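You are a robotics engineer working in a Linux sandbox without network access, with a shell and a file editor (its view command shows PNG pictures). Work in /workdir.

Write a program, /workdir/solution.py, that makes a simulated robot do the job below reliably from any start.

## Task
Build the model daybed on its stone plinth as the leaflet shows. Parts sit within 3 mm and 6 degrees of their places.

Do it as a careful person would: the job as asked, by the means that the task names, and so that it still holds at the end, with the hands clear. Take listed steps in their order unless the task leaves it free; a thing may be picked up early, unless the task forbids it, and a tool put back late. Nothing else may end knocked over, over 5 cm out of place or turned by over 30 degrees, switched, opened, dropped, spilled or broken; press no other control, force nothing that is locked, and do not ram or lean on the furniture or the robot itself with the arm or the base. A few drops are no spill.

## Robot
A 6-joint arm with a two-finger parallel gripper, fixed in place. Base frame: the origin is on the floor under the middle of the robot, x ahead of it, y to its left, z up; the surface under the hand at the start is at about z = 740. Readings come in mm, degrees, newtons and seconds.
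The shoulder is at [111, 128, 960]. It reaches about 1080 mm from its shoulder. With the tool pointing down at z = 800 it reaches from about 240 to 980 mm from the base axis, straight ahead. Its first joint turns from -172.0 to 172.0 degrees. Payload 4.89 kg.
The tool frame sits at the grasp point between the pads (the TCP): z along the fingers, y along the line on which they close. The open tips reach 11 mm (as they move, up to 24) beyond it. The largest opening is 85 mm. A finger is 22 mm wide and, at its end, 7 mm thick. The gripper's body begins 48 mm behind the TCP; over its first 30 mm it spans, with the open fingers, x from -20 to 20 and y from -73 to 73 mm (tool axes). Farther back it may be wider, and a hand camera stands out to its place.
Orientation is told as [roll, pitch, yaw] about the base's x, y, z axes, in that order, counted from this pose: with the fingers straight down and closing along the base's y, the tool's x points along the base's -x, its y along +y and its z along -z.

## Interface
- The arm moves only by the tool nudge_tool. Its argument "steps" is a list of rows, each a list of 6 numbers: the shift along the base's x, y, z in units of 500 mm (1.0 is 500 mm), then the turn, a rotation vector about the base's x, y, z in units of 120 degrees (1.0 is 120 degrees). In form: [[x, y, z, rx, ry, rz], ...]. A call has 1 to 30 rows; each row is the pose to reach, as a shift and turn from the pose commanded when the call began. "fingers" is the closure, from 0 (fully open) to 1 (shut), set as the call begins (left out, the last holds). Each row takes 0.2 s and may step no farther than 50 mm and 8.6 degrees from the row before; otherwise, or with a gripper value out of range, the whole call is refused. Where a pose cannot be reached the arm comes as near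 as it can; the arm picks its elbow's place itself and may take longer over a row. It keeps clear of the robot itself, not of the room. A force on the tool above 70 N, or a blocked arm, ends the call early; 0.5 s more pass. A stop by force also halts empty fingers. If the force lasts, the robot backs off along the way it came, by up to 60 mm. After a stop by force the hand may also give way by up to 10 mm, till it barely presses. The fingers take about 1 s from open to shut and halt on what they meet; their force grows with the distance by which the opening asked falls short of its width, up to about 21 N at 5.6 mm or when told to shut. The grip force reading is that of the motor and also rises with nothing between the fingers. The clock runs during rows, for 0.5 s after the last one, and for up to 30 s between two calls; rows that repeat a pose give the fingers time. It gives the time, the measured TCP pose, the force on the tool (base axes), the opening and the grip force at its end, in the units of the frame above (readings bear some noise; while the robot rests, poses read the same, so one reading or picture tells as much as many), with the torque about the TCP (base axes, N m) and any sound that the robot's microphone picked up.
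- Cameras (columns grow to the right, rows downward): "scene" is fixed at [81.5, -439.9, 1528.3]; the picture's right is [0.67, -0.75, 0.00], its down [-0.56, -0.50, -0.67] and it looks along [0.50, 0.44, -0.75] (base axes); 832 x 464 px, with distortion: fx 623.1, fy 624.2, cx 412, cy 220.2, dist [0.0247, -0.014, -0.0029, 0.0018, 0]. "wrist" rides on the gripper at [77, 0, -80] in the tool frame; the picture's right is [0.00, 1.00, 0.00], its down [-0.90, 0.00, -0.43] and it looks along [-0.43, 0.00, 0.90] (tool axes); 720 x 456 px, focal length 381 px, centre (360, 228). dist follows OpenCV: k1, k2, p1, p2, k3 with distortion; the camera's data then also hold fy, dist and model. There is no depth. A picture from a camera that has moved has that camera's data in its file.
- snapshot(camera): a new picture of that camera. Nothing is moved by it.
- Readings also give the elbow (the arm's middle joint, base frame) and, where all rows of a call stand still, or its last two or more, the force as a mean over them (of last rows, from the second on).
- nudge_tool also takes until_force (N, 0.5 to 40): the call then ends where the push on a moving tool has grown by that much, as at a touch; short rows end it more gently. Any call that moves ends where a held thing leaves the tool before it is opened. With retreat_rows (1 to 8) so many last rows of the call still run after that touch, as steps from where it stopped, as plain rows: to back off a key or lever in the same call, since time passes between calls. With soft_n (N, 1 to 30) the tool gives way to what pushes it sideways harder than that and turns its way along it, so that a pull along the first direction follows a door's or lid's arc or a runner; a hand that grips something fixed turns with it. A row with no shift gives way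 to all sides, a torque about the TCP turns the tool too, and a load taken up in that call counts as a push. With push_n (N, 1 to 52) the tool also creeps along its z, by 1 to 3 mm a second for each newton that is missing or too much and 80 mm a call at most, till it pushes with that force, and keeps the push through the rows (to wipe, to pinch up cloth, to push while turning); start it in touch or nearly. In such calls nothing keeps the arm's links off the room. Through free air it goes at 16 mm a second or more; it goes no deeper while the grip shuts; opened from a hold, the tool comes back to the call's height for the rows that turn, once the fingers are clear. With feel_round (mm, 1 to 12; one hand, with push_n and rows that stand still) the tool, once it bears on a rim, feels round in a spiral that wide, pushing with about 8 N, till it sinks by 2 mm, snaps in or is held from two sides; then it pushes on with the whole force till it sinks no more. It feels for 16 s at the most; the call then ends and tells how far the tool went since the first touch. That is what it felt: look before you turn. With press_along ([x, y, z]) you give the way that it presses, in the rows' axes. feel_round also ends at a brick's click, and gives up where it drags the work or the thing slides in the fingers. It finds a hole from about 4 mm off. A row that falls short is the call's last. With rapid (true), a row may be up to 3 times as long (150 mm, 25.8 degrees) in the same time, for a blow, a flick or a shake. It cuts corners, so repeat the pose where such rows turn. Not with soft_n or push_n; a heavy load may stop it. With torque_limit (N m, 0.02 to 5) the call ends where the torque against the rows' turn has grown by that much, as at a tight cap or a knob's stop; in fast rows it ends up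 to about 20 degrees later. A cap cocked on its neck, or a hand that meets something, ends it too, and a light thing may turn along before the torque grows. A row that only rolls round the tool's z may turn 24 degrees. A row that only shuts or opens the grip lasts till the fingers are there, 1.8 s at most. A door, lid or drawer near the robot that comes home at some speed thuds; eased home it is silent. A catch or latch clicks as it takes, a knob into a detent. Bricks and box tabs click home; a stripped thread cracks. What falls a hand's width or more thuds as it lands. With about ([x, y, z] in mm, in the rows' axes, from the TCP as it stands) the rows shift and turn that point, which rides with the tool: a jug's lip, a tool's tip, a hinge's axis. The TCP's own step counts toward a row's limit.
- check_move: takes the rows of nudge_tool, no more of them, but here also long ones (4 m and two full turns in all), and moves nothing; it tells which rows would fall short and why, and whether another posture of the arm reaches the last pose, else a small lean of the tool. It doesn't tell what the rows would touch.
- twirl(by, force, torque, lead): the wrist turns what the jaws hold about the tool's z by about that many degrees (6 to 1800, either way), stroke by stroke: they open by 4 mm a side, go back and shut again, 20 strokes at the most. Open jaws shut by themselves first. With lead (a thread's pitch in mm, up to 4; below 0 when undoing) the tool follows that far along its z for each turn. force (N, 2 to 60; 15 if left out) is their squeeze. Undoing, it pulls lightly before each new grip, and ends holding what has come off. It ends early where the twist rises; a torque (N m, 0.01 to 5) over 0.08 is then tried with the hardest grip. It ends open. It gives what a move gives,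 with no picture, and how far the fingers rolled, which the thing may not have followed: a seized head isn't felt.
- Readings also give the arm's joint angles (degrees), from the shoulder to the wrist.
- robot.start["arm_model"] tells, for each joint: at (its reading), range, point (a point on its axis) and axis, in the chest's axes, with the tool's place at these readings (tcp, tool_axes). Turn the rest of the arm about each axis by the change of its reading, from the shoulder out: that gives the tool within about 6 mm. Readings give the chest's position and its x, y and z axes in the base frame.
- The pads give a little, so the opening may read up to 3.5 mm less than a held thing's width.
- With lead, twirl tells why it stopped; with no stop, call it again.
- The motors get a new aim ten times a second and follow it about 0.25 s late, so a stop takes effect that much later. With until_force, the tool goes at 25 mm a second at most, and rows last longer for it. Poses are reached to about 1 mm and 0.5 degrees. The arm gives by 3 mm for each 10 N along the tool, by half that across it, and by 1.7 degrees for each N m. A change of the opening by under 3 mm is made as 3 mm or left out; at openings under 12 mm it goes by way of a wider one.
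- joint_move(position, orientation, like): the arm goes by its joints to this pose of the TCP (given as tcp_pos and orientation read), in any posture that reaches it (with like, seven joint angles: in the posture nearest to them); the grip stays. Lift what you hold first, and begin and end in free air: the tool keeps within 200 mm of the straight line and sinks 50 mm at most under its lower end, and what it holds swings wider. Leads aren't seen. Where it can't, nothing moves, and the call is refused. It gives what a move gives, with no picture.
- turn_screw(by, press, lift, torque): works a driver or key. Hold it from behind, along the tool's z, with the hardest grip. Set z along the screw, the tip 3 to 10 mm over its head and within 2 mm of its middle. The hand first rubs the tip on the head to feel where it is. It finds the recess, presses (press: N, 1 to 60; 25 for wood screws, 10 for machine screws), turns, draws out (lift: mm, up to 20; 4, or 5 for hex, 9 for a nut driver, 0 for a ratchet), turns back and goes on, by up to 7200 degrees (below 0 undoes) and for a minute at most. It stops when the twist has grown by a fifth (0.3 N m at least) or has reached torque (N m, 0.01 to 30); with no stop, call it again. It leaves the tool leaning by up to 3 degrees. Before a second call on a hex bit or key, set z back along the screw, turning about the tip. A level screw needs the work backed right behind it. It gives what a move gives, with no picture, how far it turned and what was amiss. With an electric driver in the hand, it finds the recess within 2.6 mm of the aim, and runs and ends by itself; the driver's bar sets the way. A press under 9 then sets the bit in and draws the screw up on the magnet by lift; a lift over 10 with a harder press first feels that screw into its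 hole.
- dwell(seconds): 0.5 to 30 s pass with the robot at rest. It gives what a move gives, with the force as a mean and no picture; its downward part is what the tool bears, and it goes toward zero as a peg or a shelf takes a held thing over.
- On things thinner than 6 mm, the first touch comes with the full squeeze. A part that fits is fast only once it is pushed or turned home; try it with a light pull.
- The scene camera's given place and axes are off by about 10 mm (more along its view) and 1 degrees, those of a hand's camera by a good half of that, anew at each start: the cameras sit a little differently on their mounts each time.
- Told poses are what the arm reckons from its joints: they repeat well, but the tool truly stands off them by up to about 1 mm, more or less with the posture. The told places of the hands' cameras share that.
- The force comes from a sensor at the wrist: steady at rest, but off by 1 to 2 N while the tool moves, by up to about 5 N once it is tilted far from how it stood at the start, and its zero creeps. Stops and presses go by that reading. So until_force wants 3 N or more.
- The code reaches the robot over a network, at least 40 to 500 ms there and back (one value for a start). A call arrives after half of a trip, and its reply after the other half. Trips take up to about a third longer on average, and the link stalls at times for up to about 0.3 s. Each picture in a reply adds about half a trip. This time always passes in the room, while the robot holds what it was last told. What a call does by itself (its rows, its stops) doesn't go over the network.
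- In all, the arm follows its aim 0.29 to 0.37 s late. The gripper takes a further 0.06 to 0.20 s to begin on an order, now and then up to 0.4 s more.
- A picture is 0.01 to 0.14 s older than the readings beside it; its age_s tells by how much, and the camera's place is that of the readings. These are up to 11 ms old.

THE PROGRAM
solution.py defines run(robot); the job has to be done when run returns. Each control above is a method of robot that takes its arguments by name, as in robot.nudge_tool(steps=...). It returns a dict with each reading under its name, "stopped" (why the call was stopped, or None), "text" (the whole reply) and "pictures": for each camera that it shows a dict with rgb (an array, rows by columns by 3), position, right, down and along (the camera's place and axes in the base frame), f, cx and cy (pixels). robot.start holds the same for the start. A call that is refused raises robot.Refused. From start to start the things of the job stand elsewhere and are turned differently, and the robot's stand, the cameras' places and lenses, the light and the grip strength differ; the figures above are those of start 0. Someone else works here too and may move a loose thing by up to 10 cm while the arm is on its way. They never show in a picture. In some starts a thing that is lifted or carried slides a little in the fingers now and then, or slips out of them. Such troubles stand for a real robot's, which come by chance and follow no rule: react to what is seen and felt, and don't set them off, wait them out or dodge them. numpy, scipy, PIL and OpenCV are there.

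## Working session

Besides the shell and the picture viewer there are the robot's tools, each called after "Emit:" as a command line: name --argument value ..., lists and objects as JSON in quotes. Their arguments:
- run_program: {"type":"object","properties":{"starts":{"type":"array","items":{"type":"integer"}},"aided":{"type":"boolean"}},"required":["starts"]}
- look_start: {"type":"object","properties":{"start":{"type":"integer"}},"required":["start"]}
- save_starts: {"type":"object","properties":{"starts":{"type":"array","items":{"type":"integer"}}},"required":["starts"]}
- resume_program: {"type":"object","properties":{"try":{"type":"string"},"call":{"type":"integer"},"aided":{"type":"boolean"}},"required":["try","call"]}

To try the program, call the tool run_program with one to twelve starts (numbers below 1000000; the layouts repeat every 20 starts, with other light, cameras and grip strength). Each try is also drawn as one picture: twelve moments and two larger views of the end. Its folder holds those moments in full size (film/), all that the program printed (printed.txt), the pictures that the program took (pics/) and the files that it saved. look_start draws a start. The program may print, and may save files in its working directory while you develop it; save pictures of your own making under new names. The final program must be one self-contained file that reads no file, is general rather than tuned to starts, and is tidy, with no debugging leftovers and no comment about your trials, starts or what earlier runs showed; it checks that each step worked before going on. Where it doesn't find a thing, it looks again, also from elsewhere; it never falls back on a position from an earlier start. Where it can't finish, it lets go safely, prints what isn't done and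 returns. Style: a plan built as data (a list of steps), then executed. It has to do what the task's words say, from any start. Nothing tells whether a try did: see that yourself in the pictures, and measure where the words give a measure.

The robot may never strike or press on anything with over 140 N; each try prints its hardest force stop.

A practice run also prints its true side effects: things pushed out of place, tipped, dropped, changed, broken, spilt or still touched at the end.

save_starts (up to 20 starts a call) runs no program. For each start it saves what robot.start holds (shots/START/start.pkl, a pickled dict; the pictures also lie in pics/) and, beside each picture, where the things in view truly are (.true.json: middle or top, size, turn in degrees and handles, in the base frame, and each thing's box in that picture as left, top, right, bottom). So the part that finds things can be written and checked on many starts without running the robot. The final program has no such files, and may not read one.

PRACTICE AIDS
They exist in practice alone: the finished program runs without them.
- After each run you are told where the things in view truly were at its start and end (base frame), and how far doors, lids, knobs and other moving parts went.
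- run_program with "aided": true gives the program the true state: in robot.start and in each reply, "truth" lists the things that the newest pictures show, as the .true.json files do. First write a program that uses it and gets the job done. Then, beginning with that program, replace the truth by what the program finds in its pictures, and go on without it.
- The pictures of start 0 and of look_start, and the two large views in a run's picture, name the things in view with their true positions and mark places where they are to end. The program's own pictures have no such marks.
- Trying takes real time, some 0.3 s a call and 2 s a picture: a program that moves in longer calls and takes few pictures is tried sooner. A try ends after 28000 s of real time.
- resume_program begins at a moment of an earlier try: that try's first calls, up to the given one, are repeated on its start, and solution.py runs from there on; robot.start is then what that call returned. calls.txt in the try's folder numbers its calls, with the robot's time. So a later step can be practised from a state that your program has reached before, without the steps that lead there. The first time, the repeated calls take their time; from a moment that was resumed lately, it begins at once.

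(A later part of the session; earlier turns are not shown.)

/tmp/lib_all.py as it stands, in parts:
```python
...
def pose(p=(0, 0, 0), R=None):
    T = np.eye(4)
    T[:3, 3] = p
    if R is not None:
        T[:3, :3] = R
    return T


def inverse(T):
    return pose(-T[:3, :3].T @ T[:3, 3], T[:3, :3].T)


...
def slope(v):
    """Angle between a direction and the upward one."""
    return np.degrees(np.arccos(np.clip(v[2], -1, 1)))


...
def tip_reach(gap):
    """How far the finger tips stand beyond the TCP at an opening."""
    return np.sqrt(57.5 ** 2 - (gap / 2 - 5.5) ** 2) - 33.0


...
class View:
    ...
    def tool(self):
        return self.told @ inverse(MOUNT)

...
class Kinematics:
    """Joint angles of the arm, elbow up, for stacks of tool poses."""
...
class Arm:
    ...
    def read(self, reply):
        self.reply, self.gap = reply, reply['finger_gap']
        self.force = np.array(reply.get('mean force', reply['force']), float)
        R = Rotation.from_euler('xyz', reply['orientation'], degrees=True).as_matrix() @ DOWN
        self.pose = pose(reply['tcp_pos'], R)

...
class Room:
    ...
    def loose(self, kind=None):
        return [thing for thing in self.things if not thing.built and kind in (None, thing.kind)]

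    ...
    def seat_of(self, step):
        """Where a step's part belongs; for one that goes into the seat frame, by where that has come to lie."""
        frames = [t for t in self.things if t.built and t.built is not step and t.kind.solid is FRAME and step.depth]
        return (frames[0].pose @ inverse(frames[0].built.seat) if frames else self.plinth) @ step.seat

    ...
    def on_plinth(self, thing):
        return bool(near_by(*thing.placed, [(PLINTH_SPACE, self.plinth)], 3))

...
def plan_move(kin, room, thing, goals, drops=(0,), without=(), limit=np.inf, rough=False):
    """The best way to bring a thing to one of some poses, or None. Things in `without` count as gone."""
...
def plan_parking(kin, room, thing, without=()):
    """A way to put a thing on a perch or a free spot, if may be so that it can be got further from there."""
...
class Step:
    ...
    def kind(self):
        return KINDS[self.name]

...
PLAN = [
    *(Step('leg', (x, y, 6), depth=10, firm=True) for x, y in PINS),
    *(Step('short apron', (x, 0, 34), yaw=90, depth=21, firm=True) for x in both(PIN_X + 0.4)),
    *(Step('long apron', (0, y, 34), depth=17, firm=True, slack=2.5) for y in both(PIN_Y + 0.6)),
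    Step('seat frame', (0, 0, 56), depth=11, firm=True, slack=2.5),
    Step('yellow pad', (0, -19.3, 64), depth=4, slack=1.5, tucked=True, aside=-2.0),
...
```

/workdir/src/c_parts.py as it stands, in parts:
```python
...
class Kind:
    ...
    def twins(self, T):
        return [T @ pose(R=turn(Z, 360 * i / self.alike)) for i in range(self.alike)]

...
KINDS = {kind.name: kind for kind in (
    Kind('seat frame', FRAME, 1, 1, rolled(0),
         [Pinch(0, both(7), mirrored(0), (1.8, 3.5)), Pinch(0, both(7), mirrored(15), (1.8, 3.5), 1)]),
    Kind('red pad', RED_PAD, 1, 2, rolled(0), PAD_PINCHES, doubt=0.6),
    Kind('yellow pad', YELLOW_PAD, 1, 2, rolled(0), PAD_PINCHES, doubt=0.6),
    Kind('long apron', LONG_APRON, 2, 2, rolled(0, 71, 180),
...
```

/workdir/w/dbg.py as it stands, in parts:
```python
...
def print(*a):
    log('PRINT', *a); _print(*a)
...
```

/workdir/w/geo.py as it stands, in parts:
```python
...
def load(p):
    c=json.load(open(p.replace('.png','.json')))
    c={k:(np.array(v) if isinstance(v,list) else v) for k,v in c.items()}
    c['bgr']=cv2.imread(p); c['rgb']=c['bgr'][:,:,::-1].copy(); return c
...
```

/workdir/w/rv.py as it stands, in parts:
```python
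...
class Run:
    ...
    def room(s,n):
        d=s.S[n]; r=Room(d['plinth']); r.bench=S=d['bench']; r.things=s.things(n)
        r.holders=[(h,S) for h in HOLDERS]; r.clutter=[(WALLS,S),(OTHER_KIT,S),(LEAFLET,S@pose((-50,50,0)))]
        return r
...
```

```bash
cd /workdir && cat src/k_hands.py src/l_job.py; cat w/dbg.py w/c1.py w/chaos.py
```

```text
class Hands:
    """Takes things, puts them in and pushes them, checking each act."""

    def __init__(self, eyes):
        self.eyes, self.arm, self.room = eyes, eyes.arm, eyes.room
        self.move, self.hold, self.source, self.clearness = None, None, None, 0.0

    def rise(self, height, opening=None, way=Z):
        arm = self.arm
        start = shifted(arm.aim, min(height, 14) * way)
        return arm.follow(straight(arm.aim, start, 7) + straight(start, shifted(arm.aim, height * way), 30), opening)

    def trim(self, wanted):
        """Takes out what the joints' friction left of a move, arriving from above."""
        arm = self.arm
        aim = stepped(arm.aim, step_between(arm.pose, wanted))
        arm.follow(straight(arm.aim, shifted(aim, 3 * Z)) + [aim, aim])

    def lower(self, target, free, force=5.0):
        """Goes down to a pose, feeling its way for the last bit. Returns how far short it ends."""
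        arm, way = self.arm, way_out(target)
        above = shifted(target, min(free, (arm.pose - target)[:3, 3] @ way) * way)
        if apart(arm.pose, above)[0] > 1 and not arm.line(above, 25, rest=1):
            raise Moved('the hand was stopped on its way down', target[:3, 3])
        if np.linalg.norm(np.cross((above - arm.pose)[:3, 3], way)) > 0.9:
            self.trim(above)
        return self.press(target, force)

    def press(self, target, force):
        """Goes on down as far as a pose, or till it bears. Returns how far short that is, with the arm's give."""
        arm, way = self.arm, way_out(target)
        before = arm.force
        arm.line(shifted(arm.aim, (target - arm.pose)[:3, 3] @ way * way), 3.0, until_force=force)
        return (arm.pose - target)[:3, 3] @ way + GIVE * max((arm.force - before) @ way - 1.5, 0)

    def confirm(self, thing):
        """Checks from above that a thing is where it was believed to be, and refines its pose."""
        room, kind, views = self.room, thing.kind, [self.arm.look()]
        others = near_by(*thing.placed, room.solids(thing))
        T, score = refit(alone(kind.solid), [thing.pose] if kind.rail else kind.flips(thing.pose), views, SLIDING, others)
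        distance, angle = apart(T, thing.pose)
        log('    confirm', step_between(thing.pose, T)[:3], angle, score)  #DBG
        if score < room.least_likeness(thing):
            raise Moved(f'the {kind.name} is not where it was', thing.middle)
        thing.pose = T
        if distance > 3 or angle > 5:
            raise Trouble(f'the {kind.name} lies a little differently')

    def take(self, move):
        arm, thing, grip = self.arm, move.thing, move.grip
        way = way_out(thing.pose @ grip.tool)
        self.eyes.travel(shifted(thing.pose @ grip.tool, HOVER * way), move.take_gap)
        self.confirm(thing)
        target = thing.pose @ grip.tool
        tips = (carry(target, hand_skin(move.take_gap)) @ way).min()
        short = self.lower(target, (carry(thing.pose, thing.kind.solid.corners) @ way).max() - tips + 5)
        if short > 3:
            self.rise(HOVER, way=way)
            raise Moved(f'the fingers met something over the {thing.kind.name}', thing.middle)
        if arm.reply['stopped']:
            arm.line(shifted(arm.aim, 1.5 * way))
        arm.follow([arm.aim] * 2, 0)
        error = step_between(np.eye(4), inverse(arm.pose) @ target)
        log('    took', 'short', short, 'error', error[:3], 'gap', arm.gap, 'force', arm.force)  #DBG
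        self.move, self.source, thing.built = move, arm.pose, None
        self.hold = stepped(np.eye(4), error * (1, 0, 1, 0, 1, 0)) @ inverse(grip.tool)
        self.check_hold()
        self.rise(HOVER)
        self.check_hold()
        self.clearness = 0.6
        self.clearness = self.sight_held(arm.look(), 0.0)

    def check_hold(self):
        arm, move = self.arm, self.move
        if abs(arm.gap + 0.5 - move.grip.width) > 3:
            thing, self.move = move.thing, None
            thing.pose = arm.pose @ self.hold
            point = thing.middle
            log('  !lost', thing.kind.name, point, 'goal', move.goal[:3, 3], 'gap', arm.gap)  #DBG
            if np.linalg.norm((thing.pose - move.goal)[:2, 3]) < 15:
                thing.pose = move.goal
            else:
                self.room.things.remove(thing)
            if apart(arm.pose, self.source)[0] < 5:
                arm.follow([arm.aim] * 2, move.take_gap)
            self.rise(HOVER, move.take_gap, way_out(arm.pose))
            raise Moved(f'the {thing.kind.name} is not in the fingers', point)

    def sight_held(self, view, doubt=0.06):
        """Measures how the held thing sits between the pads.

        It may sink and tip there at any time. As the background can mislead, a change has to fit the
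        better the greater it is, and any other shift is only believed if it fits better by the `doubt`.
        """
        thing, grip, kind = self.move.thing, self.move.grip, self.move.thing.kind
        thing.pose = view.tool @ self.hold
        if kind.soft:
            return 0.0
        closing, doubt = view.tool[:3, 1], doubt + kind.doubt
        level = unit(np.cross(closing, -Z))
        tips = pose(carry(view.tool, tip_reach(grip.width) * Z), np.array([level, closing, np.cross(level, closing)]).T)
        group = [(kind.solid, inverse(tips) @ thing.pose)]
        others = near_by(BODY, view.tool, self.room.solids(thing), 60)
        axes = np.kron(np.eye(2), tips[:3, :3])
        sinking, shifting = (axes @ stiffness(*spread) @ axes.T for spread in (
            ((0.03, 0.03, 2), (0.02, 3, 0.02)), ((1.5, 0.5, 1.5), (0.4, 3, 0.4))))
        before = likeness(group, tips, [view], others)
        T, score = refit(group, [tips], [view], sinking, others)
        if score < self.clearness - 0.15:
            starts = [tips @ pose(sunk * Z, turn(Y, tipped)) for sunk in (0, 3, 7) for tipped in (0, -6, 6, -15, 15)]
            T, score = refit(group, starts, [view], sinking, others)
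        other, other_score = refit(group, [T], [view], shifting, others)
        if other_score > score + doubt:
            T, score = other, other_score
        log('    held', step_between(np.eye(4), inverse(tips) @ T) * (1, 1, 1, 57, 57, 57), before, score, other_score)  #DBG
        distance, angle = apart(tips, T)
        if kind.rail and grip.width < 10:
            T = pose(tips[:3, 3], T[:3, :3]) if angle > 3 else tips
        if score > max(before + doubt / 4 + 0.015 * max(distance + angle - 2, 0), LIKELY):
            self.hold = inverse(view.tool) @ T @ group[0][1]
        thing.pose = view.tool @ self.hold
        return max(score, before)

    def carry_to(self, goal):
        """Brings the held thing to a pose."""
        try:
            self.eyes.travel(goal @ inverse(self.hold), load=(self.move.thing, self.hold))
        finally:
            self.check_hold()

    def let_go(self, opening, height=HOVER):
        arm, thing = self.arm, self.move.thing
        thing.pose, self.move = arm.pose @ self.hold, None
        arm.follow([arm.aim] * 2, opening)
        self.rise(height, way=way_out(arm.pose))

    def set_down(self, goal, opening):
        """Stands the held thing on what is under this pose."""
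        way = way_out(goal @ inverse(self.hold))
        self.carry_to(shifted(goal, HOVER * way))
        self.sight_held(self.arm.look())
        short = self.lower(shifted(goal @ inverse(self.hold), -2 * way), 20, force=4.0) - 2
        log('    set down', short, self.arm.force)  #DBG
        self.let_go(opening)

    def line_up(self, seat, height, tolerance):
        """Brings the held thing to a height over its seat, by what the camera shows of both."""
        arm, thing = self.arm, self.move.thing
        corners = thing.kind.solid.corners
        for _ in range(4):
            view = arm.look()
            thing.pose = view.tool @ self.hold
            if not thing.kind.rail:
                self.sight_held(view)
            if not self.eyes.sight_model([view], thing):
                raise Moved('the plinth is not where it was', None)
            wanted = shifted(self.room.plinth @ seat, height * Z)
            miss = (carry(wanted, corners) - carry(arm.pose @ self.hold, corners))[corners[:, 2] < 18]
            log('    miss', np.abs(miss).max(0))  #DBG
            if np.linalg.norm(miss[:, :2], axis=1).max() < tolerance:
                break
            if apart(wanted @ inverse(self.hold), self.move.goal @ self.move.grip.tool)[1] > 20:
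                raise Trouble(f'the {thing.kind.name} has turned too far in the fingers')
            self.trim(wanted @ inverse(self.hold))
            self.check_hold()

    def approach(self, step, seat):
        """Brings the held thing over its seat. A rail is first looked at beside the model, against the table."""
        room, thing = self.room, self.move.thing
        goal = room.plinth @ seat
        clear = -room.close_up(goal[:3, 3], thing).headroom([goal], thing.kind.solid.skin(3.0), 6)[0]
        high = max(clear + 14, step.depth + 14, 24)
        if thing.kind.rail:
            self.carry_to(shifted(goal, high * Z + 35 * np.sign(seat[:3, 3] @ seat[:3, 1]) * goal[:3, 1]))
            self.sight_held(self.arm.look())
        self.carry_to(shifted(goal, high * Z))
        self.line_up(seat, high, 2.0)

    def try_seat(self, step, seat, beyond, nudge):
        """One go at lowering the held thing to a pose, or a little beyond it. Returns how far short it ends."""
        arm, room = self.arm, self.room
        low = max(step.depth + 4 + 3 * step.kind.rail - (seat[2, 3] - step.place[2]), 4)
        above = shifted(room.plinth @ seat, low * Z) @ inverse(self.hold)
        arm.line(above, 4.0, rest=1, until_force=6)
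        self.check_hold()
        if arm.pose[2, 3] > above[2, 3] + 2:
            log('    in: blocked', arm.pose[2, 3] - above[2, 3])  #DBG
            return low + arm.pose[2, 3] - above[2, 3]
        self.line_up(seat, low, 0.6 if step.depth else 1.0)
        if nudge.any():
            arm.line(shifted(arm.aim, nudge))
        short = self.press(shifted(room.plinth @ seat @ inverse(self.hold), -beyond * Z), 9.0 if step.firm else 4.0) - beyond
        log('    in', 'short', short, 'force', arm.force, 'at', step_between(room.plinth @ seat, arm.pose @ self.hold) * (1, 1, 1, 57, 57, 57))  #DBG
        self.check_hold()
        return short

    def enter(self, step, seat, beyond):
        """Lowers the held thing to a pose in the plinth's frame, feeling for the way in if it must."""
        for attempt in range(6 if step.depth else 2):
            short = self.try_seat(step, seat, beyond, (attempt > 1) * heading(90 * attempt))
            if short < step.slack:
                return short
            self.rise(max(step.depth + 8 - self.move.drop - short, 8))
            if not step.kind.rail:
                self.sight_held(self.arm.look())
            elif attempt % 2:
                self.approach(step, shifted(seat, -self.move.drop * Z))
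        raise Moved(f'the {step.name} does not go in', self.move.goal[:3, 3])

    def slide(self, way):
        """Moves the held thing along till it meets something."""
        self.arm.line(shifted(self.arm.aim, way), 0.8, until_force=3.5)
        log('    slid', (inverse(self.room.plinth) @ self.arm.pose @ self.hold)[:3, 3], self.arm.force, bool(self.arm.reply['stopped']))  #DBG
        self.check_hold()

    def tuck_in(self, step, seat):
        """Dips the held pad's far end into the frame and up against it, so that the other end clears the rim.

        Returns that other end, in the pad's frame.
        """
        arm, half = self.arm, step.kind.solid.high[0]
        held_at = inverse(self.hold)[0, 3]
        lead = -np.copysign(1, held_at)
        end = pose(lead * half * X)
        tipped = end @ pose(R=turn(Y, lead * np.degrees(4.8 / (half + abs(held_at))))) @ inverse(end)
        self.enter(step, shifted(seat @ pose((-2.5 * lead, 0, 1)) @ tipped, -step.aside * Y), 0.0)
        self.slide(4.5 * lead * (self.room.plinth @ seat)[:3, 0])
        if step.aside:
            arm.line(arm.aim @ self.hold @ inverse(tipped) @ inverse(self.hold), 2.0, rest=1, until_force=5)
            self.slide(1.6 * step.aside * self.room.plinth[:3, 1])
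        return -lead * (half - 14) * X

    def put_in(self, step):
        """Lowers the held thing into its seat and lets go."""
        room, move = self.room, self.move
        thing, seat = move.thing, inverse(room.plinth) @ move.goal
        self.approach(step, seat)
        spot = np.zeros(3) if step.kind.rail else carry(inverse(self.hold), tip_reach(12) * Z)
        if step.tucked:
            spot = self.tuck_in(step, seat)
        elif self.enter(step, shifted(seat, move.drop * Z), 0.0 if move.drop else 3.0) < 1.5 and not step.kind.rail:
            spot = None
        unsure = spot is not None and step.depth
        self.let_go(move.leave_gap, 25 if unsure else HOVER)
        thing.pose, thing.built = room.plinth @ seat, step
        if unsure and self.press_home(thing, carry(thing.pose, spot)) > 3:
            raise Moved(f'the {step.name} stands proud', thing.middle, thing)

    def press_home(self, thing, spot):
        """Presses on a part with the shut finger tips. Returns how much too high it stands there."""
        tool = shifted(self.arm.aim, spot - carry(self.arm.aim, tip_reach(12) * Z))
        top = around(spot, 6, 1.0).relief([thing.placed]).max()
        tool = shifted(tool, (top - carry(tool, hand_skin(0))[:, 2].min()) * Z)
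        self.arm.line(shifted(tool, 20 * Z), rest=5, opening=0)
        short = self.lower(shifted(tool, -3 * Z), 12, force=7.0) - 3
        log('    pressed', short, self.arm.force)  #DBG
        self.rise(HOVER)
        return short

    def shove(self, thing, start, end, there):
        arm = self.arm
        offset = inverse(thing.pose) @ start
        self.eyes.travel(shifted(start, HOVER * Z), 70)
        way = (end - start)[:3, 3]
        if self.lower(thing.pose @ offset, 22, force=4.0) < 2.5:
            arm.line(shifted(arm.aim, way), 5.0, until_force=10)
            arm.line(shifted(arm.aim, -4 * unit(way)))
            thing.pose = there
        self.rise(HOVER)
        self.eyes.look_again(thing.middle)


class Builder:
    """Works through the plan, and deals with what goes wrong."""

    def __init__(self, robot):
        self.arm = Arm(robot)
        self.eyes = Eyes(self.arm)
        self.hands, self.room = Hands(self.eyes), self.eyes.room

    def persist(self, act, *arguments):
        """Repeats an act till it says that it is done."""
        trouble = None
        for _ in range(TRIES):
            try:
                if trouble:
                    self.recover(trouble)
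                trouble = None
                if act(*arguments) is not False:
                    return
            except Trouble as caught:
                print('Trying again:', caught)
                trouble = caught
        raise trouble or Trouble('it cannot be brought into a good position')

    def recover(self, trouble):
        self.put_back()
        if isinstance(trouble, Moved):
            if trouble.point is None:
                self.eyes.find_model()
            else:
                self.eyes.look_again(trouble.point, trouble.suspect)

    def put_back(self):
        hands = self.hands
        if hands.move:
            hands.rise(30)
            hands.set_down(hands.source @ hands.hold, hands.move.take_gap)

    def mount(self, step):
        """One go at a step. False if it only made ready for the next go."""
        room, kin = self.room, self.arm.kin
        if not room.open_steps([step]):
            return True
        self.eyes.hunt(step.kind)
        goals, move = step.kind.twins(room.seat_of(step)), None
        inside = [thing for thing in room.loose() if near_by(step.kind.solid, goals[0], [thing.placed], 1)]
        for thing in inside:
            if thing.kind is step.kind and room.in_place(step, thing.pose):
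                thing.built = step
                return True
        if len(inside) > sum(thing.kind is step.kind for thing in inside[:1]) and self.park(inside):
            return False
        things = room.loose(step.kind)
        things = [thing for thing in things if thing in inside] or list(filter(room.on_plinth, things)) or things
        if not things:
            raise Trouble(f'no {step.name} is to be seen')
        for thing in things:
            move = plan_move(kin, room, thing, goals, step.drops, limit=move.cost if move else np.inf) or move
        log('STEP', step.name, step.place, move and describe(move))  #DBG
        if (move is None or move.cost > 1.5 + 0.4 * move.drop) and self.shove_clear(step, things, goals, move):
            return False
        if move is None:
            if not self.park(self.hindrances(step, things, goals)):
                raise Moved(f'there is no way to take the {step.name}', things[0].middle)
            return False
        self.hands.take(move)
        self.hands.put_in(step)
        self.inspect(move.thing)
        return bool(move.thing.built)

    def shove_clear(self, step, things, goals, move):
        """Pushes a part into the clear, if it can then be taken much better."""
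        room, kin = self.room, self.arm.kin
        for thing in [move.thing] if move else things:
            shove = plan_shove(kin, room, thing)
            if shove and plan_move(kin, room, Thing(thing.kind, shove[2]), goals, step.drops, [thing],
                                   move.cost - 1 if move else np.inf):
                log('  shove')  #DBG
                self.hands.shove(thing, *shove)
                return True
        return False

    def hindrances(self, step, things, goals):
        """What might be put aside so that a step can be done: its own parts, or others that are in the way."""
        room, kin, later = self.room, self.arm.kin, PLAN[PLAN.index(step) + 1:]
        ideal = [Thing(step.kind, resting(step.kind.solid, turn(Z, yaw), spot))
                 for spot in room.free_spots(things[0], 1) for yaw in (0, 120)]
        if any(plan_move(kin, room, thing, goals, step.drops, things) for thing in ideal):
            yield from things
        places = [thing.placed for thing in things] + [(step.kind.solid, goals[0])]
        others = [other for other in room.things if other not in things and other.built in (None, *later)
                  and near_by(*other.placed, places, 70)]
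        yield from (other for other in others for thing in things
                    if plan_move(kin, room, thing, goals, step.drops, [other]))
        yield from (other for other in others for thing in things if plan_parking(kin, room, thing, [other])
                    and not plan_parking(kin, room, thing))
        yield from sorted(others, key=lambda other: -later.index(other.built) if other.built else -len(later))

    def park(self, things):
        """Puts aside the first of some things that can be taken. False if there is none."""
        for thing in things:
            parking = plan_parking(self.arm.kin, self.room, thing)
            if parking:
                log('  park', thing.kind.name, describe(parking))  #DBG
                self.hands.take(parking)
                self.hands.set_down(shifted(parking.goal, parking.drop * Z), parking.leave_gap)
                self.eyes.look_again(thing.middle)
                return True
        return False

    def inspect(self, thing):
        """Checks that a part that was let go lies in its place; in doubt it is looked at from all sides."""
        room, group, views = self.room, alone(thing.kind.solid), [self.arm.look()]
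        self.eyes.sight_model(views)
        others = near_by(*thing.placed, room.solids(thing))
        T, score = refit(group, [thing.pose], views, SEATED, others)
        log('    inspect', step_between(thing.pose, T) * (1, 1, 1, 57, 57, 57), likeness(group, thing.pose, views, others), score)  #DBG
        if score < (FAINT if thing.kind.rail else LIKELY) or not room.in_place(thing.built, T):
            self.eyes.look_again(thing.middle, thing)
        elif score > SURE:
            thing.pose = T

    def advance(self):
        """Does the first step that is open; with none left, looks the model over. True if all is well."""
        steps = self.room.open_steps(PLAN)
        if steps:
            self.persist(self.mount, steps[0])
            return False
        self.persist(self.eyes.look_again, self.room.plinth[:3, 3])
        return not self.room.open_steps(PLAN)

    def build(self):
        try:
            for act in (self.eyes.find_plinth, self.eyes.find_bench, self.eyes.survey):
                self.persist(act)
            if not any(self.advance() for _ in range(len(PLAN) + TRIES)):
                raise Trouble('parts keep leaving their places')
        except Trouble as trouble:
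            print(f'Giving up: {trouble}. Not put in:', ', '.join(step.name for step in self.room.open_steps(PLAN)))
            self.put_back()
        self.hands.rise(HOVER)


def run(robot):
    Builder(robot).build()


import pickle, time  #DBG
np.set_printoptions(precision=2, suppress=True, linewidth=200)
_LOG = open('log.txt', 'w')
_T = [0.0, 0]
def _fmt(a):
    if isinstance(a, (float, np.floating)): return '%.2f' % a
    if isinstance(a, tuple): return '(' + ' '.join(map(_fmt, a)) + ')'
    return str(a)
def log(*a):
    _LOG.write('%6.1f #%03d ' % tuple(_T) + ' '.join(map(_fmt, a)) + '\n'); _LOG.flush()
def describe(m):
    a, b = m.thing.pose @ m.grip.tool, m.goal @ m.grip.tool
    tip = m.grip.tool[:3, 3] + tip_reach(m.grip.width) * m.grip.tool[:3, 2]
    return f"from {m.thing.middle.round()} cost {m.cost:.1f} w{m.grip.width:.0f} tip{tip.round().astype(int).tolist()} tilt {slope(-a[:3,2]):.0f}/{slope(-b[:3,2]):.0f} gaps {m.take_gap}/{m.leave_gap} drop {m.drop}"
_read, _look, _print = Arm.read, Arm.look, print
_STATE = open('state.pkl', 'wb')
_B = []
def _r(self, reply):
    _T[0] = reply['t']; _read(self, reply)
    if reply.get('stopped') and 'grown' not in reply['stopped'] and 'touch' not in reply['stopped']: log('  !stopped', reply['stopped'][:150])
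    if reply.get('sound') : log('  !sound', reply['sound'])
def _l(self):
    v = _look(self); _T[1] += 1
    b = _B[0]; room = b.room
    pickle.dump(dict(n=_T[1], t=_T[0], told=v.told, gap=v.gap, seat=self.camera.seat, tint=self.camera.tint, pose=self.pose, plinth=room.plinth, bench=room.bench,
                     things=[(t.kind.name, t.pose, PLAN.index(t.built) if t.built else None) for t in room.things],
                     held=b.hands.move and (b.hands.move.thing.kind.name, b.hands.hold, b.hands.move.grip.width, b.hands.move.goal)), _STATE); _STATE.flush()
    return v
Arm.read, Arm.look = _r, _l
def print(*a):
    log('PRINT', *a); _print(*a)
def run(robot):
    _B.append(Builder(robot)); _B[0].build(); log('END cpu', time.process_time())

CHAOS = {}
_init = Builder.__init__
def _i(self, robot):
    _init(self, robot); global _rng
    k = int(abs(robot.start['tcp_pos'][0]) * 10); _rng = np.random.default_rng(k)
    CHAOS.update(SETS[0] if robot.start['tcp_pos'][1] > SPLIT else SETS[1]); log('CHAOS', str(CHAOS))
Builder.__init__ = _i
SPLIT = -100
SETS = [{'short apron': ['model'], 'long apron': ['model', 'table'], 'seat frame': ['model'], 'yellow pad': ['model'], 'cushion': ['model'], 'armrest': ['table']},
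        {'red pad': ['model'], 'bolster': ['model'], 'low table': ['model'], 'backrest': ['table'], 'armrest': ['model']}]

CHAOS = globals().get('CHAOS', {})
_approach = Hands.approach
_rng = np.random.default_rng(globals().get('SEED', 0))
def _chaos(self, step, seat):
    todo = CHAOS.get(step.name)
    if todo:
        where, todo[:] = todo[0], todo[1:]
        room, thing, arm = self.room, self.move.thing, self.arm
        goal = room.plinth @ seat
        for _ in range(30):
            if where == 'model':
                p = carry(room.plinth, np.array([_rng.uniform(-100, 100), _rng.uniform(-55, 55), 0]))
            else:
                t = _rng.uniform(0.2, 0.7); p = (1 - t) * arm.pose[:3, 3] + t * goal[:3, 3] + _rng.uniform(-40, 40, 3)
                if PLINTH_SPACE.distance(carry(inverse(room.plinth), np.array([[p[0], p[1], 800]])))[0] < 50: continue
            T = pose((p[0], p[1], goal[2, 3]), turn(Z, _rng.uniform(-35, 35)) @ goal[:3, :3])
            clear = -room.close_up(T[:3, 3], thing).headroom([T], thing.kind.solid.skin(3.0), 16)[0]
            T = shifted(T, max(clear + _rng.uniform(18, 35), 24) * Z)
            try:
                self.carry_to(T); break
            except Trouble:
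                if not self.move: raise
        log('  CHAOS', step.name, where, carry(T, thing.kind.solid.middle), carry(inverse(room.plinth), T[:3, 3]))
        rows = [[0.0] * 6] * 4
        arm.read(arm.robot.nudge_tool(steps=rows, fingers=1 - (self.move.grip.width + 8) / 85.3))
        arm.follow([arm.aim] * 2, 0)
        self.check_hold()
    _approach(self, step, seat)
Hands.approach = _chaos
```

```bash
cd /workdir && cat w/rv.py w/t12.py w/t18.py w/sub.py w/lg.sh w/res.py; ls runs; w/lg.sh 019_start0 165 200 '.' 200 | head -70
```

```text
exec(open('/workdir/w/dev.py').read())
class Run:
    def __init__(s,name):
        s.dir=sorted(glob.glob(f'/workdir/runs/{name}*'))[-1]; s.S={}
        f=open(s.dir+'/state.pkl','rb')
        while True:
            try: d=pickle.load(f); s.S[d['n']]=d
            except Exception: break
        s.pics=sorted(glob.glob(s.dir+'/pics/*_wrist.png'),key=lambda p:int(os.path.basename(p).split('_')[0]))
        s.cam=Camera(s.S[1]['tint']); s.cam.seat=s.S[max(s.S)]['seat']
    def view(s,n):
        d=s.S[n]; off=len(s.pics)-len(s.S)
        return mkview(dict(told=d['told'],gap=d['gap'],rgb=cv2.imread(s.pics[n-1+max(off,0)])[:,:,::-1].copy()),s.cam)
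    def things(s,n): return [Thing(KINDS[k],T,None if b is None else PLAN[b]) for k,T,b in s.S[n]['things']]
    def room(s,n):
        d=s.S[n]; r=Room(d['plinth']); r.bench=S=d['bench']; r.things=s.things(n)
        r.holders=[(h,S) for h in HOLDERS]; r.clutter=[(WALLS,S),(OTHER_KIT,S),(LEAFLET,S@pose((-50,50,0)))]
        return r
    def img(s,n,draw=True,crop=None,k=1):
        v=s.view(n); d=s.S[n]; im=cv2.resize(gam(v.rgb[:,:,::-1]),None,fx=k,fy=k,interpolation=cv2.INTER_CUBIC)
        items=[t.placed for t in s.things(n)]+([(PLINTH,d['plinth'])] if d['plinth'] is not None else [])
        if d['held']:
            nm,H=d['held'][:2]; T=v.tool@H
            c=[i for i,t in enumerate(s.things(n)) if t.kind.name==nm and not t.built]
            items=[(KINDS[nm].solid,T)]+[it for i,it in enumerate(items) if not(i in c and np.linalg.norm(it[1][:3,3]-T[:3,3])<30)]
        for i,it in enumerate(items if draw else []):
            e=seen_edges(*it,v,[o for o in items if o is not it],4/k)
            if e is not None:
                for p in e.uv: cv2.circle(im,tuple(int(round(((a+.5)*k-.5)*16)) for a in p),12,(255,255,0) if d['held'] and i==0 else (0,255,0),-1,cv2.LINE_AA,4)
        if crop: im=im[crop[1]*k:crop[3]*k,crop[0]*k:crop[2]*k].copy()
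        cv2.putText(im,'#%d'%n,(3,14),0,.5,(255,255,255))
        return im
if __name__=='__main__':
    import argparse
    a=argparse.ArgumentParser(); a.add_argument('run'); a.add_argument('n',type=int,nargs='+'); a.add_argument('-c',type=int,nargs=4); a.add_argument('-k',type=int,default=1); a.add_argument('-w',type=int,default=2); a.add_argument('-p',action='store_true')
    a=a.parse_args(); R=Run(a.run)
    montage([R.img(n,not a.p,a.c,a.k) for n in a.n],a.w)
exec(open('/workdir/w/t3.py').read().split("if __name__")[0])
for st in (4,7):
 room,kin=room_of(st)
 k=KINDS['short apron']
 th=[t for t in room.things if t.kind is k][0]
 spots=room.free_spots(th); old=th.pose
 for roll in (63,90,180):
  for yaw in (0,45,90,135):
    th.pose=resting(k.solid,turn(Z,yaw)@turn(X,roll),spots[0]); t0=time.time()
    m=plan_parking(kin,room,th)
    print(roll,yaw,m and (desc(m),round(slope(m.goal[:3,2])),carry(inverse(room.bench),m.goal[:3,3]).round()),round(time.time()-t0,1))
# t18.py layout N kinds...: drop on the model, is there a plan?
exec(open('/workdir/w/t3.py').read().split("if __name__")[0])
log=lambda *a:None
def settle(k,relief,p,R,rng):
    skin=k.solid.skin(2.0); com=skin.mean(0); skin=skin-com
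    def h(R,p): 
        P=skin@R.T+p; return -relief.over(P,0).min()
    p=np.array([p[0],p[1],0.]); best=h(R,p)
    for i in range(500):
        s=6*(1-i/520); v=rng.normal(size=3)*np.radians(s)*(1,1,0.1); R2=rotation(v)@R; p2=p+np.r_[np.cross(v,Z)[:2]*8,0]+np.r_[rng.normal(size=2)*0.3,0]
        z=h(R2,p2)
        if z<best: best,R,p=z,R2,p2
    return pose(p+best*Z-R@com,R)
def scene(st,name):
    room,kin=room_of(st); k=KINDS[name]; step=[s for s in PLAN if s.name==name][-1]
    if room.plinth[:3,1]@room.bench[:3,1]<0: room.plinth=room.plinth@pose(R=turn(Z,180))
    later=[s.kind for s in PLAN[PLAN.index(step)+1:]]
    room.things=[t for t in room.things if t.kind in later and t.kind is not k]+[Thing(s.kind,room.plinth@s.seat,s) for s in PLAN[:PLAN.index(step)]]
    b=Builder.__new__(Builder); b.room=room; b.arm=type('A',(),{'kin':kin})
    return room,kin,k,step,b
def what(b,step,th):
    room,kin=b.room,b.arm.kin; goals=step.kind.twins(room.seat_of(step))
    m=plan_move(kin,room,th,goals,step.drops)
    if m: return 'M',m
    for o in b.hindrances(step,[th],goals):
        m=plan_parking(kin,room,o)
        if m: return ('P' if o is th else 'H'),m
    return '-',None
if __name__=='__main__':
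  st,N=int(sys.argv[1]),int(sys.argv[2])
  for name in sys.argv[3:]:
    rng=np.random.default_rng(5); room,kin,k,step,b=scene(st,name); relief=room.close_up(room.plinth[:3,3]); out=[]; t0=time.time()
    for i in range(N):
        p=carry(room.plinth,np.array([rng.uniform(-110,110),rng.uniform(-55,55),0]))
        R=turn(Z,rng.uniform(0,360))@turn(Y if name=='leg' else X,rng.normal()*(45 if k.rail or 'apron' in name or name=='leg' else 20))
        th=Thing(k,settle(k,relief,p,R,rng)); room.things.append(th)
        c,m=what(b,step,th); L=carry(inverse(room.plinth),th.middle)
        out.append(c)
        if c in '-H': print('   ',c,L.round(),'yaw',round(bearing((inverse(room.plinth)@th.pose)[:3,0])),'up',th.pose[2,:3].round(2), m.thing.kind.name if m else '')
        room.things.remove(th)
    print(name,''.join(out),round(time.time()-t0),'s',flush=True)
def sub(f,a,b):
    f=f if f.startswith('/') else '/workdir/src/'+f.replace('src/','')
    s=open(f).read()
    if s.count(a)!=1: print('SUB FAILED',f,s.count(a),repr(a[:70])); return
    open(f,'w').write(s.replace(a,b))
#!/bin/sh
# lg.sh run from to pattern
awk -v a=${2:-0} -v b=${3:-99999} '$1>=a && $1<=b' runs/$1*/log.txt | grep -v 'changed by as much' | grep -E "${4:-.}" | sed 's/  */ /g; s/\[ /[/g; s/^ //' | cut -c1-${5:-140}
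# res.py RUN n [python lines]: builds solution.py that resumes after look n
exec(open('/workdir/w/rv.py').read().split("if __name__")[0])
import base64,subprocess
R=Run(sys.argv[1]); n=int(sys.argv[2]); d=dict(R.S[n+1]); d['told']=None
calls=[l.split() for l in open(R.dir+'/calls.txt')]
call=[int(c[0]) for c in calls if c[-1]=='snapshot'][n-1]
src='\n'.join(sys.argv[3:])+'\n'+open('/workdir/w/chaos.py').read()+f'''
import base64
def run(robot):
    d=pickle.loads(base64.b64decode({base64.b64encode(pickle.dumps(d))!r}))
    b=Builder(robot); _B.append(b); room=b.room; b.arm.camera.seat=d['seat']; b.arm.camera.tint=d['tint']; b.eyes.surveys=1
    room.plinth,room.bench=d['plinth'],d['bench']; S=room.bench
    room.things=[Thing(KINDS[k],T,None if i is None else PLAN[i]) for k,T,i in d['things']]
    room.holders=[(h,S) for h in HOLDERS]; room.clutter=[(WALLS,S),(OTHER_KIT,S),(LEAFLET,S@pose((0,40,0)))]
    b.eyes.find_plinth=b.eyes.find_bench=lambda: None
    survey=b.eyes.survey
    def once(): b.eyes.survey=survey
    b.eyes.survey=once
    if 'STOP' in globals(): del PLAN[STOP:]
    b.build(); log('END')
'''
open('/tmp/res_extra.py','w').write(src)
subprocess.run(['/workdir/build.sh','w/dbg.py','/tmp/res_extra.py']); print(os.path.basename(R.dir),'call',call,'t',R.S[n]['t'])
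002_start1
003_start0
004_start0
005_start0
006_start0
007_start0
008_start0
009_start0
009_start1
009_start4
009_start7
010_start0
010_start15
011_start0
011_start12
012_start0
012_start3
013_start0
013_start10
013_start14
013_start16
014_start0
014_start14
015_start24
015_start26
015_start27
015_start28
016_start27
017_start0
018_start0
019_start0
019_start16
165.0 #036 held [0. 0. 0.04 0. -0.06 -0. ] 0.73 0.72 0.70
165.0 #036 model [-0.54 -0.28 0.05] 0.03 0.98
165.0 #036 miss [0.66 0.62 0.13]
168.0 #037 held [0. 0. 0.07 0. 0.01 -0. ] 0.74 0.74 0.75
168.0 #037 model [0.15 -0.18 0.05] 0.02 0.96
168.0 #037 miss [0.47 0.31 0.38]
170.9 #037 in short 2.41 force [-1.3 -1.2 8.7] at [-0.16 0.12 0.52 -0. -0.1 -0.22]
180.7 #037 pressed -0.17 [1.2 -0.2 1.6]
182.5 #038 model [-0.34 -0.03 -0.15] 0.11 0.92
182.5 #038 inspect [-0.13 0.13 0.22 0.19 -0.06 -0.46] 0.93 0.93
182.5 #038 STEP leg (104.00 -45.00 6) from [423. 185. 771.] cost 0.1 w18 tip[0, 4, 19] tilt 0/0 gaps 36/30 drop 0.0
185.9 #039 confirm [0.1 -0.01 0.02] 0.18 1.02
193.8 #039 took short -0.11 error [-0.26 -0.03 0.09] gap 18.00 force [0.16 -0.08 0.23]
195.5 #040 held [0. -0.01 -0.11 -0. -0.26 0. ] 0.90 0.91 0.91
198.6 #041 held [0. -0.01 -0.07 -0. -0.17 0. ] 0.85 0.85 0.85
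198.6 #041 model [1.24 -0.19 0.22] 0.42 1.05
198.6 #041 miss [2.12 0.82 0.49]
```

```bash
cd /workdir && cat w/dev.py w/t3.py; grep -n "#17[0-3]" runs/019_start0/log.txt | cut -c1-170 | head -20; tail -5 runs/019_start0/log.txt | cut -c1-200
```

```text
import glob,os,pickle,sys,json,time
_here=os.path.dirname(os.path.abspath(__file__)) if '__file__' in globals() else '/workdir/w'
_src=''.join(open(f).read() for f in sorted(glob.glob('/workdir/src/*.py')))
open('/tmp/lib_all.py','w').write(_src)
exec(compile(_src,'/tmp/lib_all.py','exec'),globals())
np.set_printoptions(precision=2,suppress=True,linewidth=160)
def gam(im,g=0.7): return (255*(np.clip(im,0,255)/255.)**g).astype(np.uint8)
def montage(ims,cols,path='/workdir/w/a.png'):
    h=max(i.shape[0] for i in ims); w=max(i.shape[1] for i in ims)
    ims=[cv2.copyMakeBorder(i,0,h-i.shape[0],0,w-i.shape[1],0) for i in ims]
    while len(ims)%cols: ims.append(ims[0]*0)
    cv2.imwrite(path,np.vstack([np.hstack(ims[i:i+cols]) for i in range(0,len(ims),cols)]))
def overlay(view,items,size=480,pad=12,draw=True):
    """items: list of (solid,T); crop round the first"""
    s,T=items[0]
    uv,_=view.project(carry(T,s.corners)); lo=uv.min(0)-pad; hi=uv.max(0)+pad
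    lo=np.maximum(lo,0); hi=np.minimum(hi,view.size)
    if (hi<=lo+4).any(): return np.zeros((size,size,3),np.uint8)
    k=size/max(hi-lo)
    M=np.array([[k,0,-lo[0]*k],[0,k,-lo[1]*k]])
    im=cv2.warpAffine(gam(view.rgb[:,:,::-1]),M,tuple(int(v) for v in (hi-lo)*k),flags=cv2.INTER_CUBIC)
    for s,T in items if draw else []:
        e=seen_edges(s,T,view)
        if e is None: continue
        for p,o in zip(e.uv,e.outline):
            cv2.circle(im,tuple(int(round(v*16)) for v in (p-lo)*k),14,(0,255,0) if o else (255,200,0),-1,cv2.LINE_AA,4)
    return im
def ortho(view,T,x,y,k=10,grid=5):
    """the plane z=0 of T, k px per mm"""
    gx,gy=np.meshgrid(np.arange(x[0],x[1],1/k),np.arange(y[1],y[0],-1/k))
    uv,_=view.project(carry(T,np.c_[gx.ravel(),gy.ravel(),0*gx.ravel()]))
    uv=uv.reshape(*gx.shape,2).astype(np.float32)
    im=gam(cv2.remap(np.ascontiguousarray(view.rgb[:,:,::-1]),uv[...,0],uv[...,1],cv2.INTER_CUBIC),0.55)
    for a in np.arange(np.ceil(x[0]/grid)*grid,x[1],grid):
        for b in np.arange(np.ceil(y[0]/grid)*grid,y[1],grid):
            cv2.circle(im,(int(round((a-x[0])*k)),int(round((y[1]-b)*k))),1,(0,255,0) if a and b else (255,0,0),-1)
        if a%(2*grid)==0: cv2.putText(im,'%d'%a,(int((a-x[0])*k)-8,im.shape[0]-3),0,.35,(255,255,255))
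    for b in np.arange(np.ceil(y[0]/grid)*grid,y[1],grid):
        if b%(2*grid)==0: cv2.putText(im,'%d'%b,(0,int((y[1]-b)*k)+4),0,.35,(255,255,255))
    return im
def mkview(d,cam):
    T=d['told']; v=View(dict(rgb=d['rgb'],position=T[:3,3],right=T[:3,0],down=T[:3,1],along=T[:3,2],f=380.8,cx=360.,cy=228.),cam,d['gap']); return v
def loadrun(name,P):
    L=pickle.load(open(glob.glob(f'/workdir/runs/{name}*/log.pkl')[0],'rb'))
    cam=Camera(table_chroma(L[0][1]['rgb'])); D={}
    for t,d in L: D.setdefault(t,[]).append(mkview(d,cam) if 'told' in d else d)
    P,r=calibrate(cam,D['cal'],P,(14,10,8,4,3,2,2))
    print('cal',P[:3,3],cam.seat[:3,3],np.degrees(rotation_vector(cam.seat[:3,:3])),r)
    for k in D:
        for v in D[k]:
            if isinstance(v,View): v.mask_hand()
    return D,cam,P
def loadlog(pat):
    L=pickle.load(open(sorted(glob.glob(f'/workdir/runs/{pat}/log.pkl'))[-1],'rb')); D={}; cam=None
    for t,d in L:
        if isinstance(d,dict) and 'png' in d:
            d['rgb']=cv2.imdecode(d['png'],1)
            cam=cam or Camera(table_chroma(d['rgb']))
            D.setdefault(t,[]).append(mkview(d,cam))
        else: D[t]=d
    return D,cam
def loadsurvey(st,run='0*'):
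    D,cam=loadlog(f'{run}_start{st}')
    V=D['over'][1:]+D['cal']
    P=spot_plinth(V[0])[0]
    P,e=calibrate(cam,V,P,(20,14,10,8,4,3,2,2)); D['P']=P; D['err']=e
    for v in D['survey']+D['over']: v.mask_hand()
    return D,cam
def mosaic(views,S,xr,yr,z,k=2):
    gx,gy=np.meshgrid(np.arange(xr[0],xr[1],1/k),np.arange(yr[1],yr[0],-1/k))
    pts=carry(S,np.c_[gx.ravel(),gy.ravel(),0*gx.ravel()+z]); best=np.full(len(pts),1e9); out=np.zeros((len(pts),3),np.uint8)
    for v in views:
        uv,d=v.project(pts); ok=v.shows(uv)&(d>20); c=np.linalg.norm(pts[:,:2]-v.place[:2,3],axis=1); m=ok&(c<best); best[m]=c[m]
        u=uv.reshape(*gx.shape,2).astype(np.float32)
        out[m]=cv2.remap(np.ascontiguousarray(v.rgb[:,:,::-1]),u[...,0],u[...,1],cv2.INTER_CUBIC).reshape(-1,3)[m]
    im=gam(out.reshape(*gx.shape,3),.8).copy()
    for a in np.arange(np.ceil(xr[0]/50)*50,xr[1],50):
        cv2.putText(im,'%d'%a,(int((a-xr[0])*k)-12,im.shape[0]-3),0,.4,(255,255,255))
        for b in np.arange(np.ceil(yr[0]/50)*50,yr[1],50):
            cv2.circle(im,(int(round((a-xr[0])*k)),int(round((yr[1]-b)*k))),2,(255,0,0),-1); cv2.putText(im,'%d'%b,(0,int((yr[1]-b)*k)+4),0,.4,(255,255,255))
    return im
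def truth_of(st):
    return json.load(open(f'/workdir/shots/{st%20}/pics/000_scene.true.json'))['things']
def report(kind,T,score,tr):
    m=carry(T,kind.solid.middle); c=[t for t in tr if kind.name.split()[-1] in t['name'] and kind.name.split()[0] in t['name']]
    t=min(c,key=lambda t:np.linalg.norm(m-t['centre'])) if c else None
    s=f"{kind.name:12s} {m.round(1)} yaw {bearing(T[:3,0]):7.1f} tilt {slope(T[:3,2]):5.1f} score {score:.2f}"
    if t and np.linalg.norm(m-t['centre'])<30: s+=f"  err {(m-t['centre']).round(1)} yaw {t['yaw']} tilt {t['tilt']}"
    return s
exec(open('/workdir/w/dev.py').read())
def room_of(st,flip=1):
    tr=truth_of(st); start=pickle.load(open(f'/workdir/shots/{st}/start.pkl','rb')); kin=Kinematics(start)
    p=tr[0]; room=Room(pose((*p['centre'][:2],TABLE),turn(Z,p['yaw'])))
    b=[t for t in tr if 'backrest' in t['name']][0]; S=room.bench=pose((*b['centre'][:2],TABLE),turn(Z,b['yaw']))
    room.holders=[(h,S) for h in HOLDERS]; room.clutter=[(WALLS,S),(OTHER_KIT,S),(LEAFLET,S@pose((-50,50,0))),(LEAFLET,S@pose((730,38,0)))]
    for t in tr[1:]:
        k=[k for k in KINDS.values() if k.name.split()[-1] in t['name'] and k.name.split()[0] in t['name']][0]
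        R=turn(Z,t['yaw']+90*(k.name=='bolster'))@turn(Y if k.name=='leg' else X,flip*t['tilt'])
        T=pose(t['centre']-R@k.solid.middle,R)
        low=carry(T,k.solid.corners)[:,2].min()
        if low<TABLE+1.2: T=shifted(T,(TABLE-low)*Z)
        room.things.append(Thing(k,T))
    return room,kin
def desc(m):
    a,b=m.thing.pose@m.grip.tool,m.goal@m.grip.tool
    tip=m.grip.tool[:3,3]+tip_reach(m.grip.width)*m.grip.tool[:3,2]
    return f"{m.cost:.1f} w{m.grip.width:.0f} tip{tip.round().astype(int).tolist()} tilt {slope(-a[:3,2]):.0f}/{slope(-b[:3,2]):.0f} gaps {m.take_gap}/{m.leave_gap} drop {m.drop}"
if __name__=='__main__':
  for st in map(int,sys.argv[2:]):
    room,kin=room_of(st); t0=time.time(); print('==',st)
    for step in PLAN:
        goals=step.kind.twins(room.plinth@step.seat)
        loose=room.loose(step.kind)
        if not loose:
            room.things.append(Thing(step.kind,goals[0],step)); continue
        moves=[m for t in loose if (m:=plan_move(kin,room,t,goals,step.drops))]
        if moves:
            m=min(moves,key=lambda m:m.cost); th=m.thing
            if m.cost>float(sys.argv[1]): print('  ',step.name,desc(m))
        else:
            th=loose[0]; m=plan_parking(kin,room,th)
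            print('  ',step.name,'NO MOVE',th.middle.round(),round(slope(th.pose[:3,2])),'park:',m and (desc(m),round(slope(m.goal[:3,2]))), 'shove', (s:=plan_shove(kin,room,th)) and (round(slope(-s[0][:3,2])),apart(s[0],s[1])[0].round()))
        th.pose=goals[0]; th.built=step
    print('   time',round(time.time()-t0))
359:1037.5 #171     model [-0.04 -0.1  -0.11] 0.00 0.83
360:1037.5 #171   check backrest [805.21  82.83 764.5 ] [ 0.26 -0.05 -1.67  0.   -0.   -0.05] 1.05
361:1037.5 #171   combed cushion [621.98 138.48 818.63] 151 tilt 9 0.59
362:1037.5 #171   check low table [573.35  80.57 827.6 ] [ 0.15  0.15 -0.19  0.   -0.    0.03] 0.54
363:1037.5 #171     seated 0.55 [ 0.15  0.15 -0.19  0.   -0.    0.03]
364:1037.5 #171   check bolster [571.16  -5.4  822.86] [-0.1  -0.06  0.17 -0.    0.    0.32] 0.69
365:1037.5 #171     seated 0.67 [-0.1  -0.06  0.17 -0.    0.    0.32]
366:1037.5 #171   check bolster [575.55 166.54 822.85] [ 0.28 -0.21 -0.08  0.   -0.   -0.35] 0.73
367:1037.5 #171     seated 0.70 [ 0.28 -0.21 -0.08  0.   -0.   -0.35]
368:1037.5 #171   missing []
369:1037.5 #171 STEP cushion (-50 0 76) None
370:1037.5 #171 PRINT Trying again: there is no way to take the cushion
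1325.9 #227   missing []
1325.9 #227 STEP cushion (-50 0 76) None
1325.9 #227 PRINT Trying again: there is no way to take the cushion
1325.9 #227 PRINT Giving up: there is no way to take the cushion. Not put in: cushion, cushion, backrest, armrest, armrest
1333.4 #227 END cpu 186.37
```

```bash
cd /workdir && cat > w/t19.py <<'E'
exec(open('/workdir/w/rv.py').read().split("if __name__")[0])
log=lambda *a:None
R=Run('019_start0'); room=R.room(173); kin=Kinematics(pickle.load(open('/workdir/shots/0/start.pkl','rb')))
th=[t for t in room.loose(KINDS['cushion']) if room.on_plinth(t)][0]
print(inverse(room.plinth)@th.pose)
step=[s for s in PLAN if s.name=='cushion'][0]
def desc(m):
    a,b=m.thing.pose@m.grip.tool,m.goal@m.grip.tool
    tip=m.grip.tool[:3,3]+tip_reach(m.grip.width)*m.grip.tool[:3,2]
    return f"{m.cost:.1f} w{m.grip.width:.0f} tip{tip.round().astype(int).tolist()} tilt {slope(-a[:3,2]):.0f}/{slope(-b[:3,2]):.0f} gaps {m.take_gap}/{m.leave_gap} drop {m.drop}"
m=plan_move(kin,room,th,step.kind.twins(room.seat_of(step))); print(m and desc(m))
m=plan_parking(kin,room,th); print(m and desc(m))
E
python3 w/t19.py; python3 w/rv.py 019_start0 168 169 170 171
```

```text
[[ -0.46   0.88   0.07 -59.62]
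 [ -0.88  -0.45  -0.15  48.1 ]
 [ -0.1   -0.13   0.99  72.47]
 [  0.     0.     0.     1.  ]]
None
None
```

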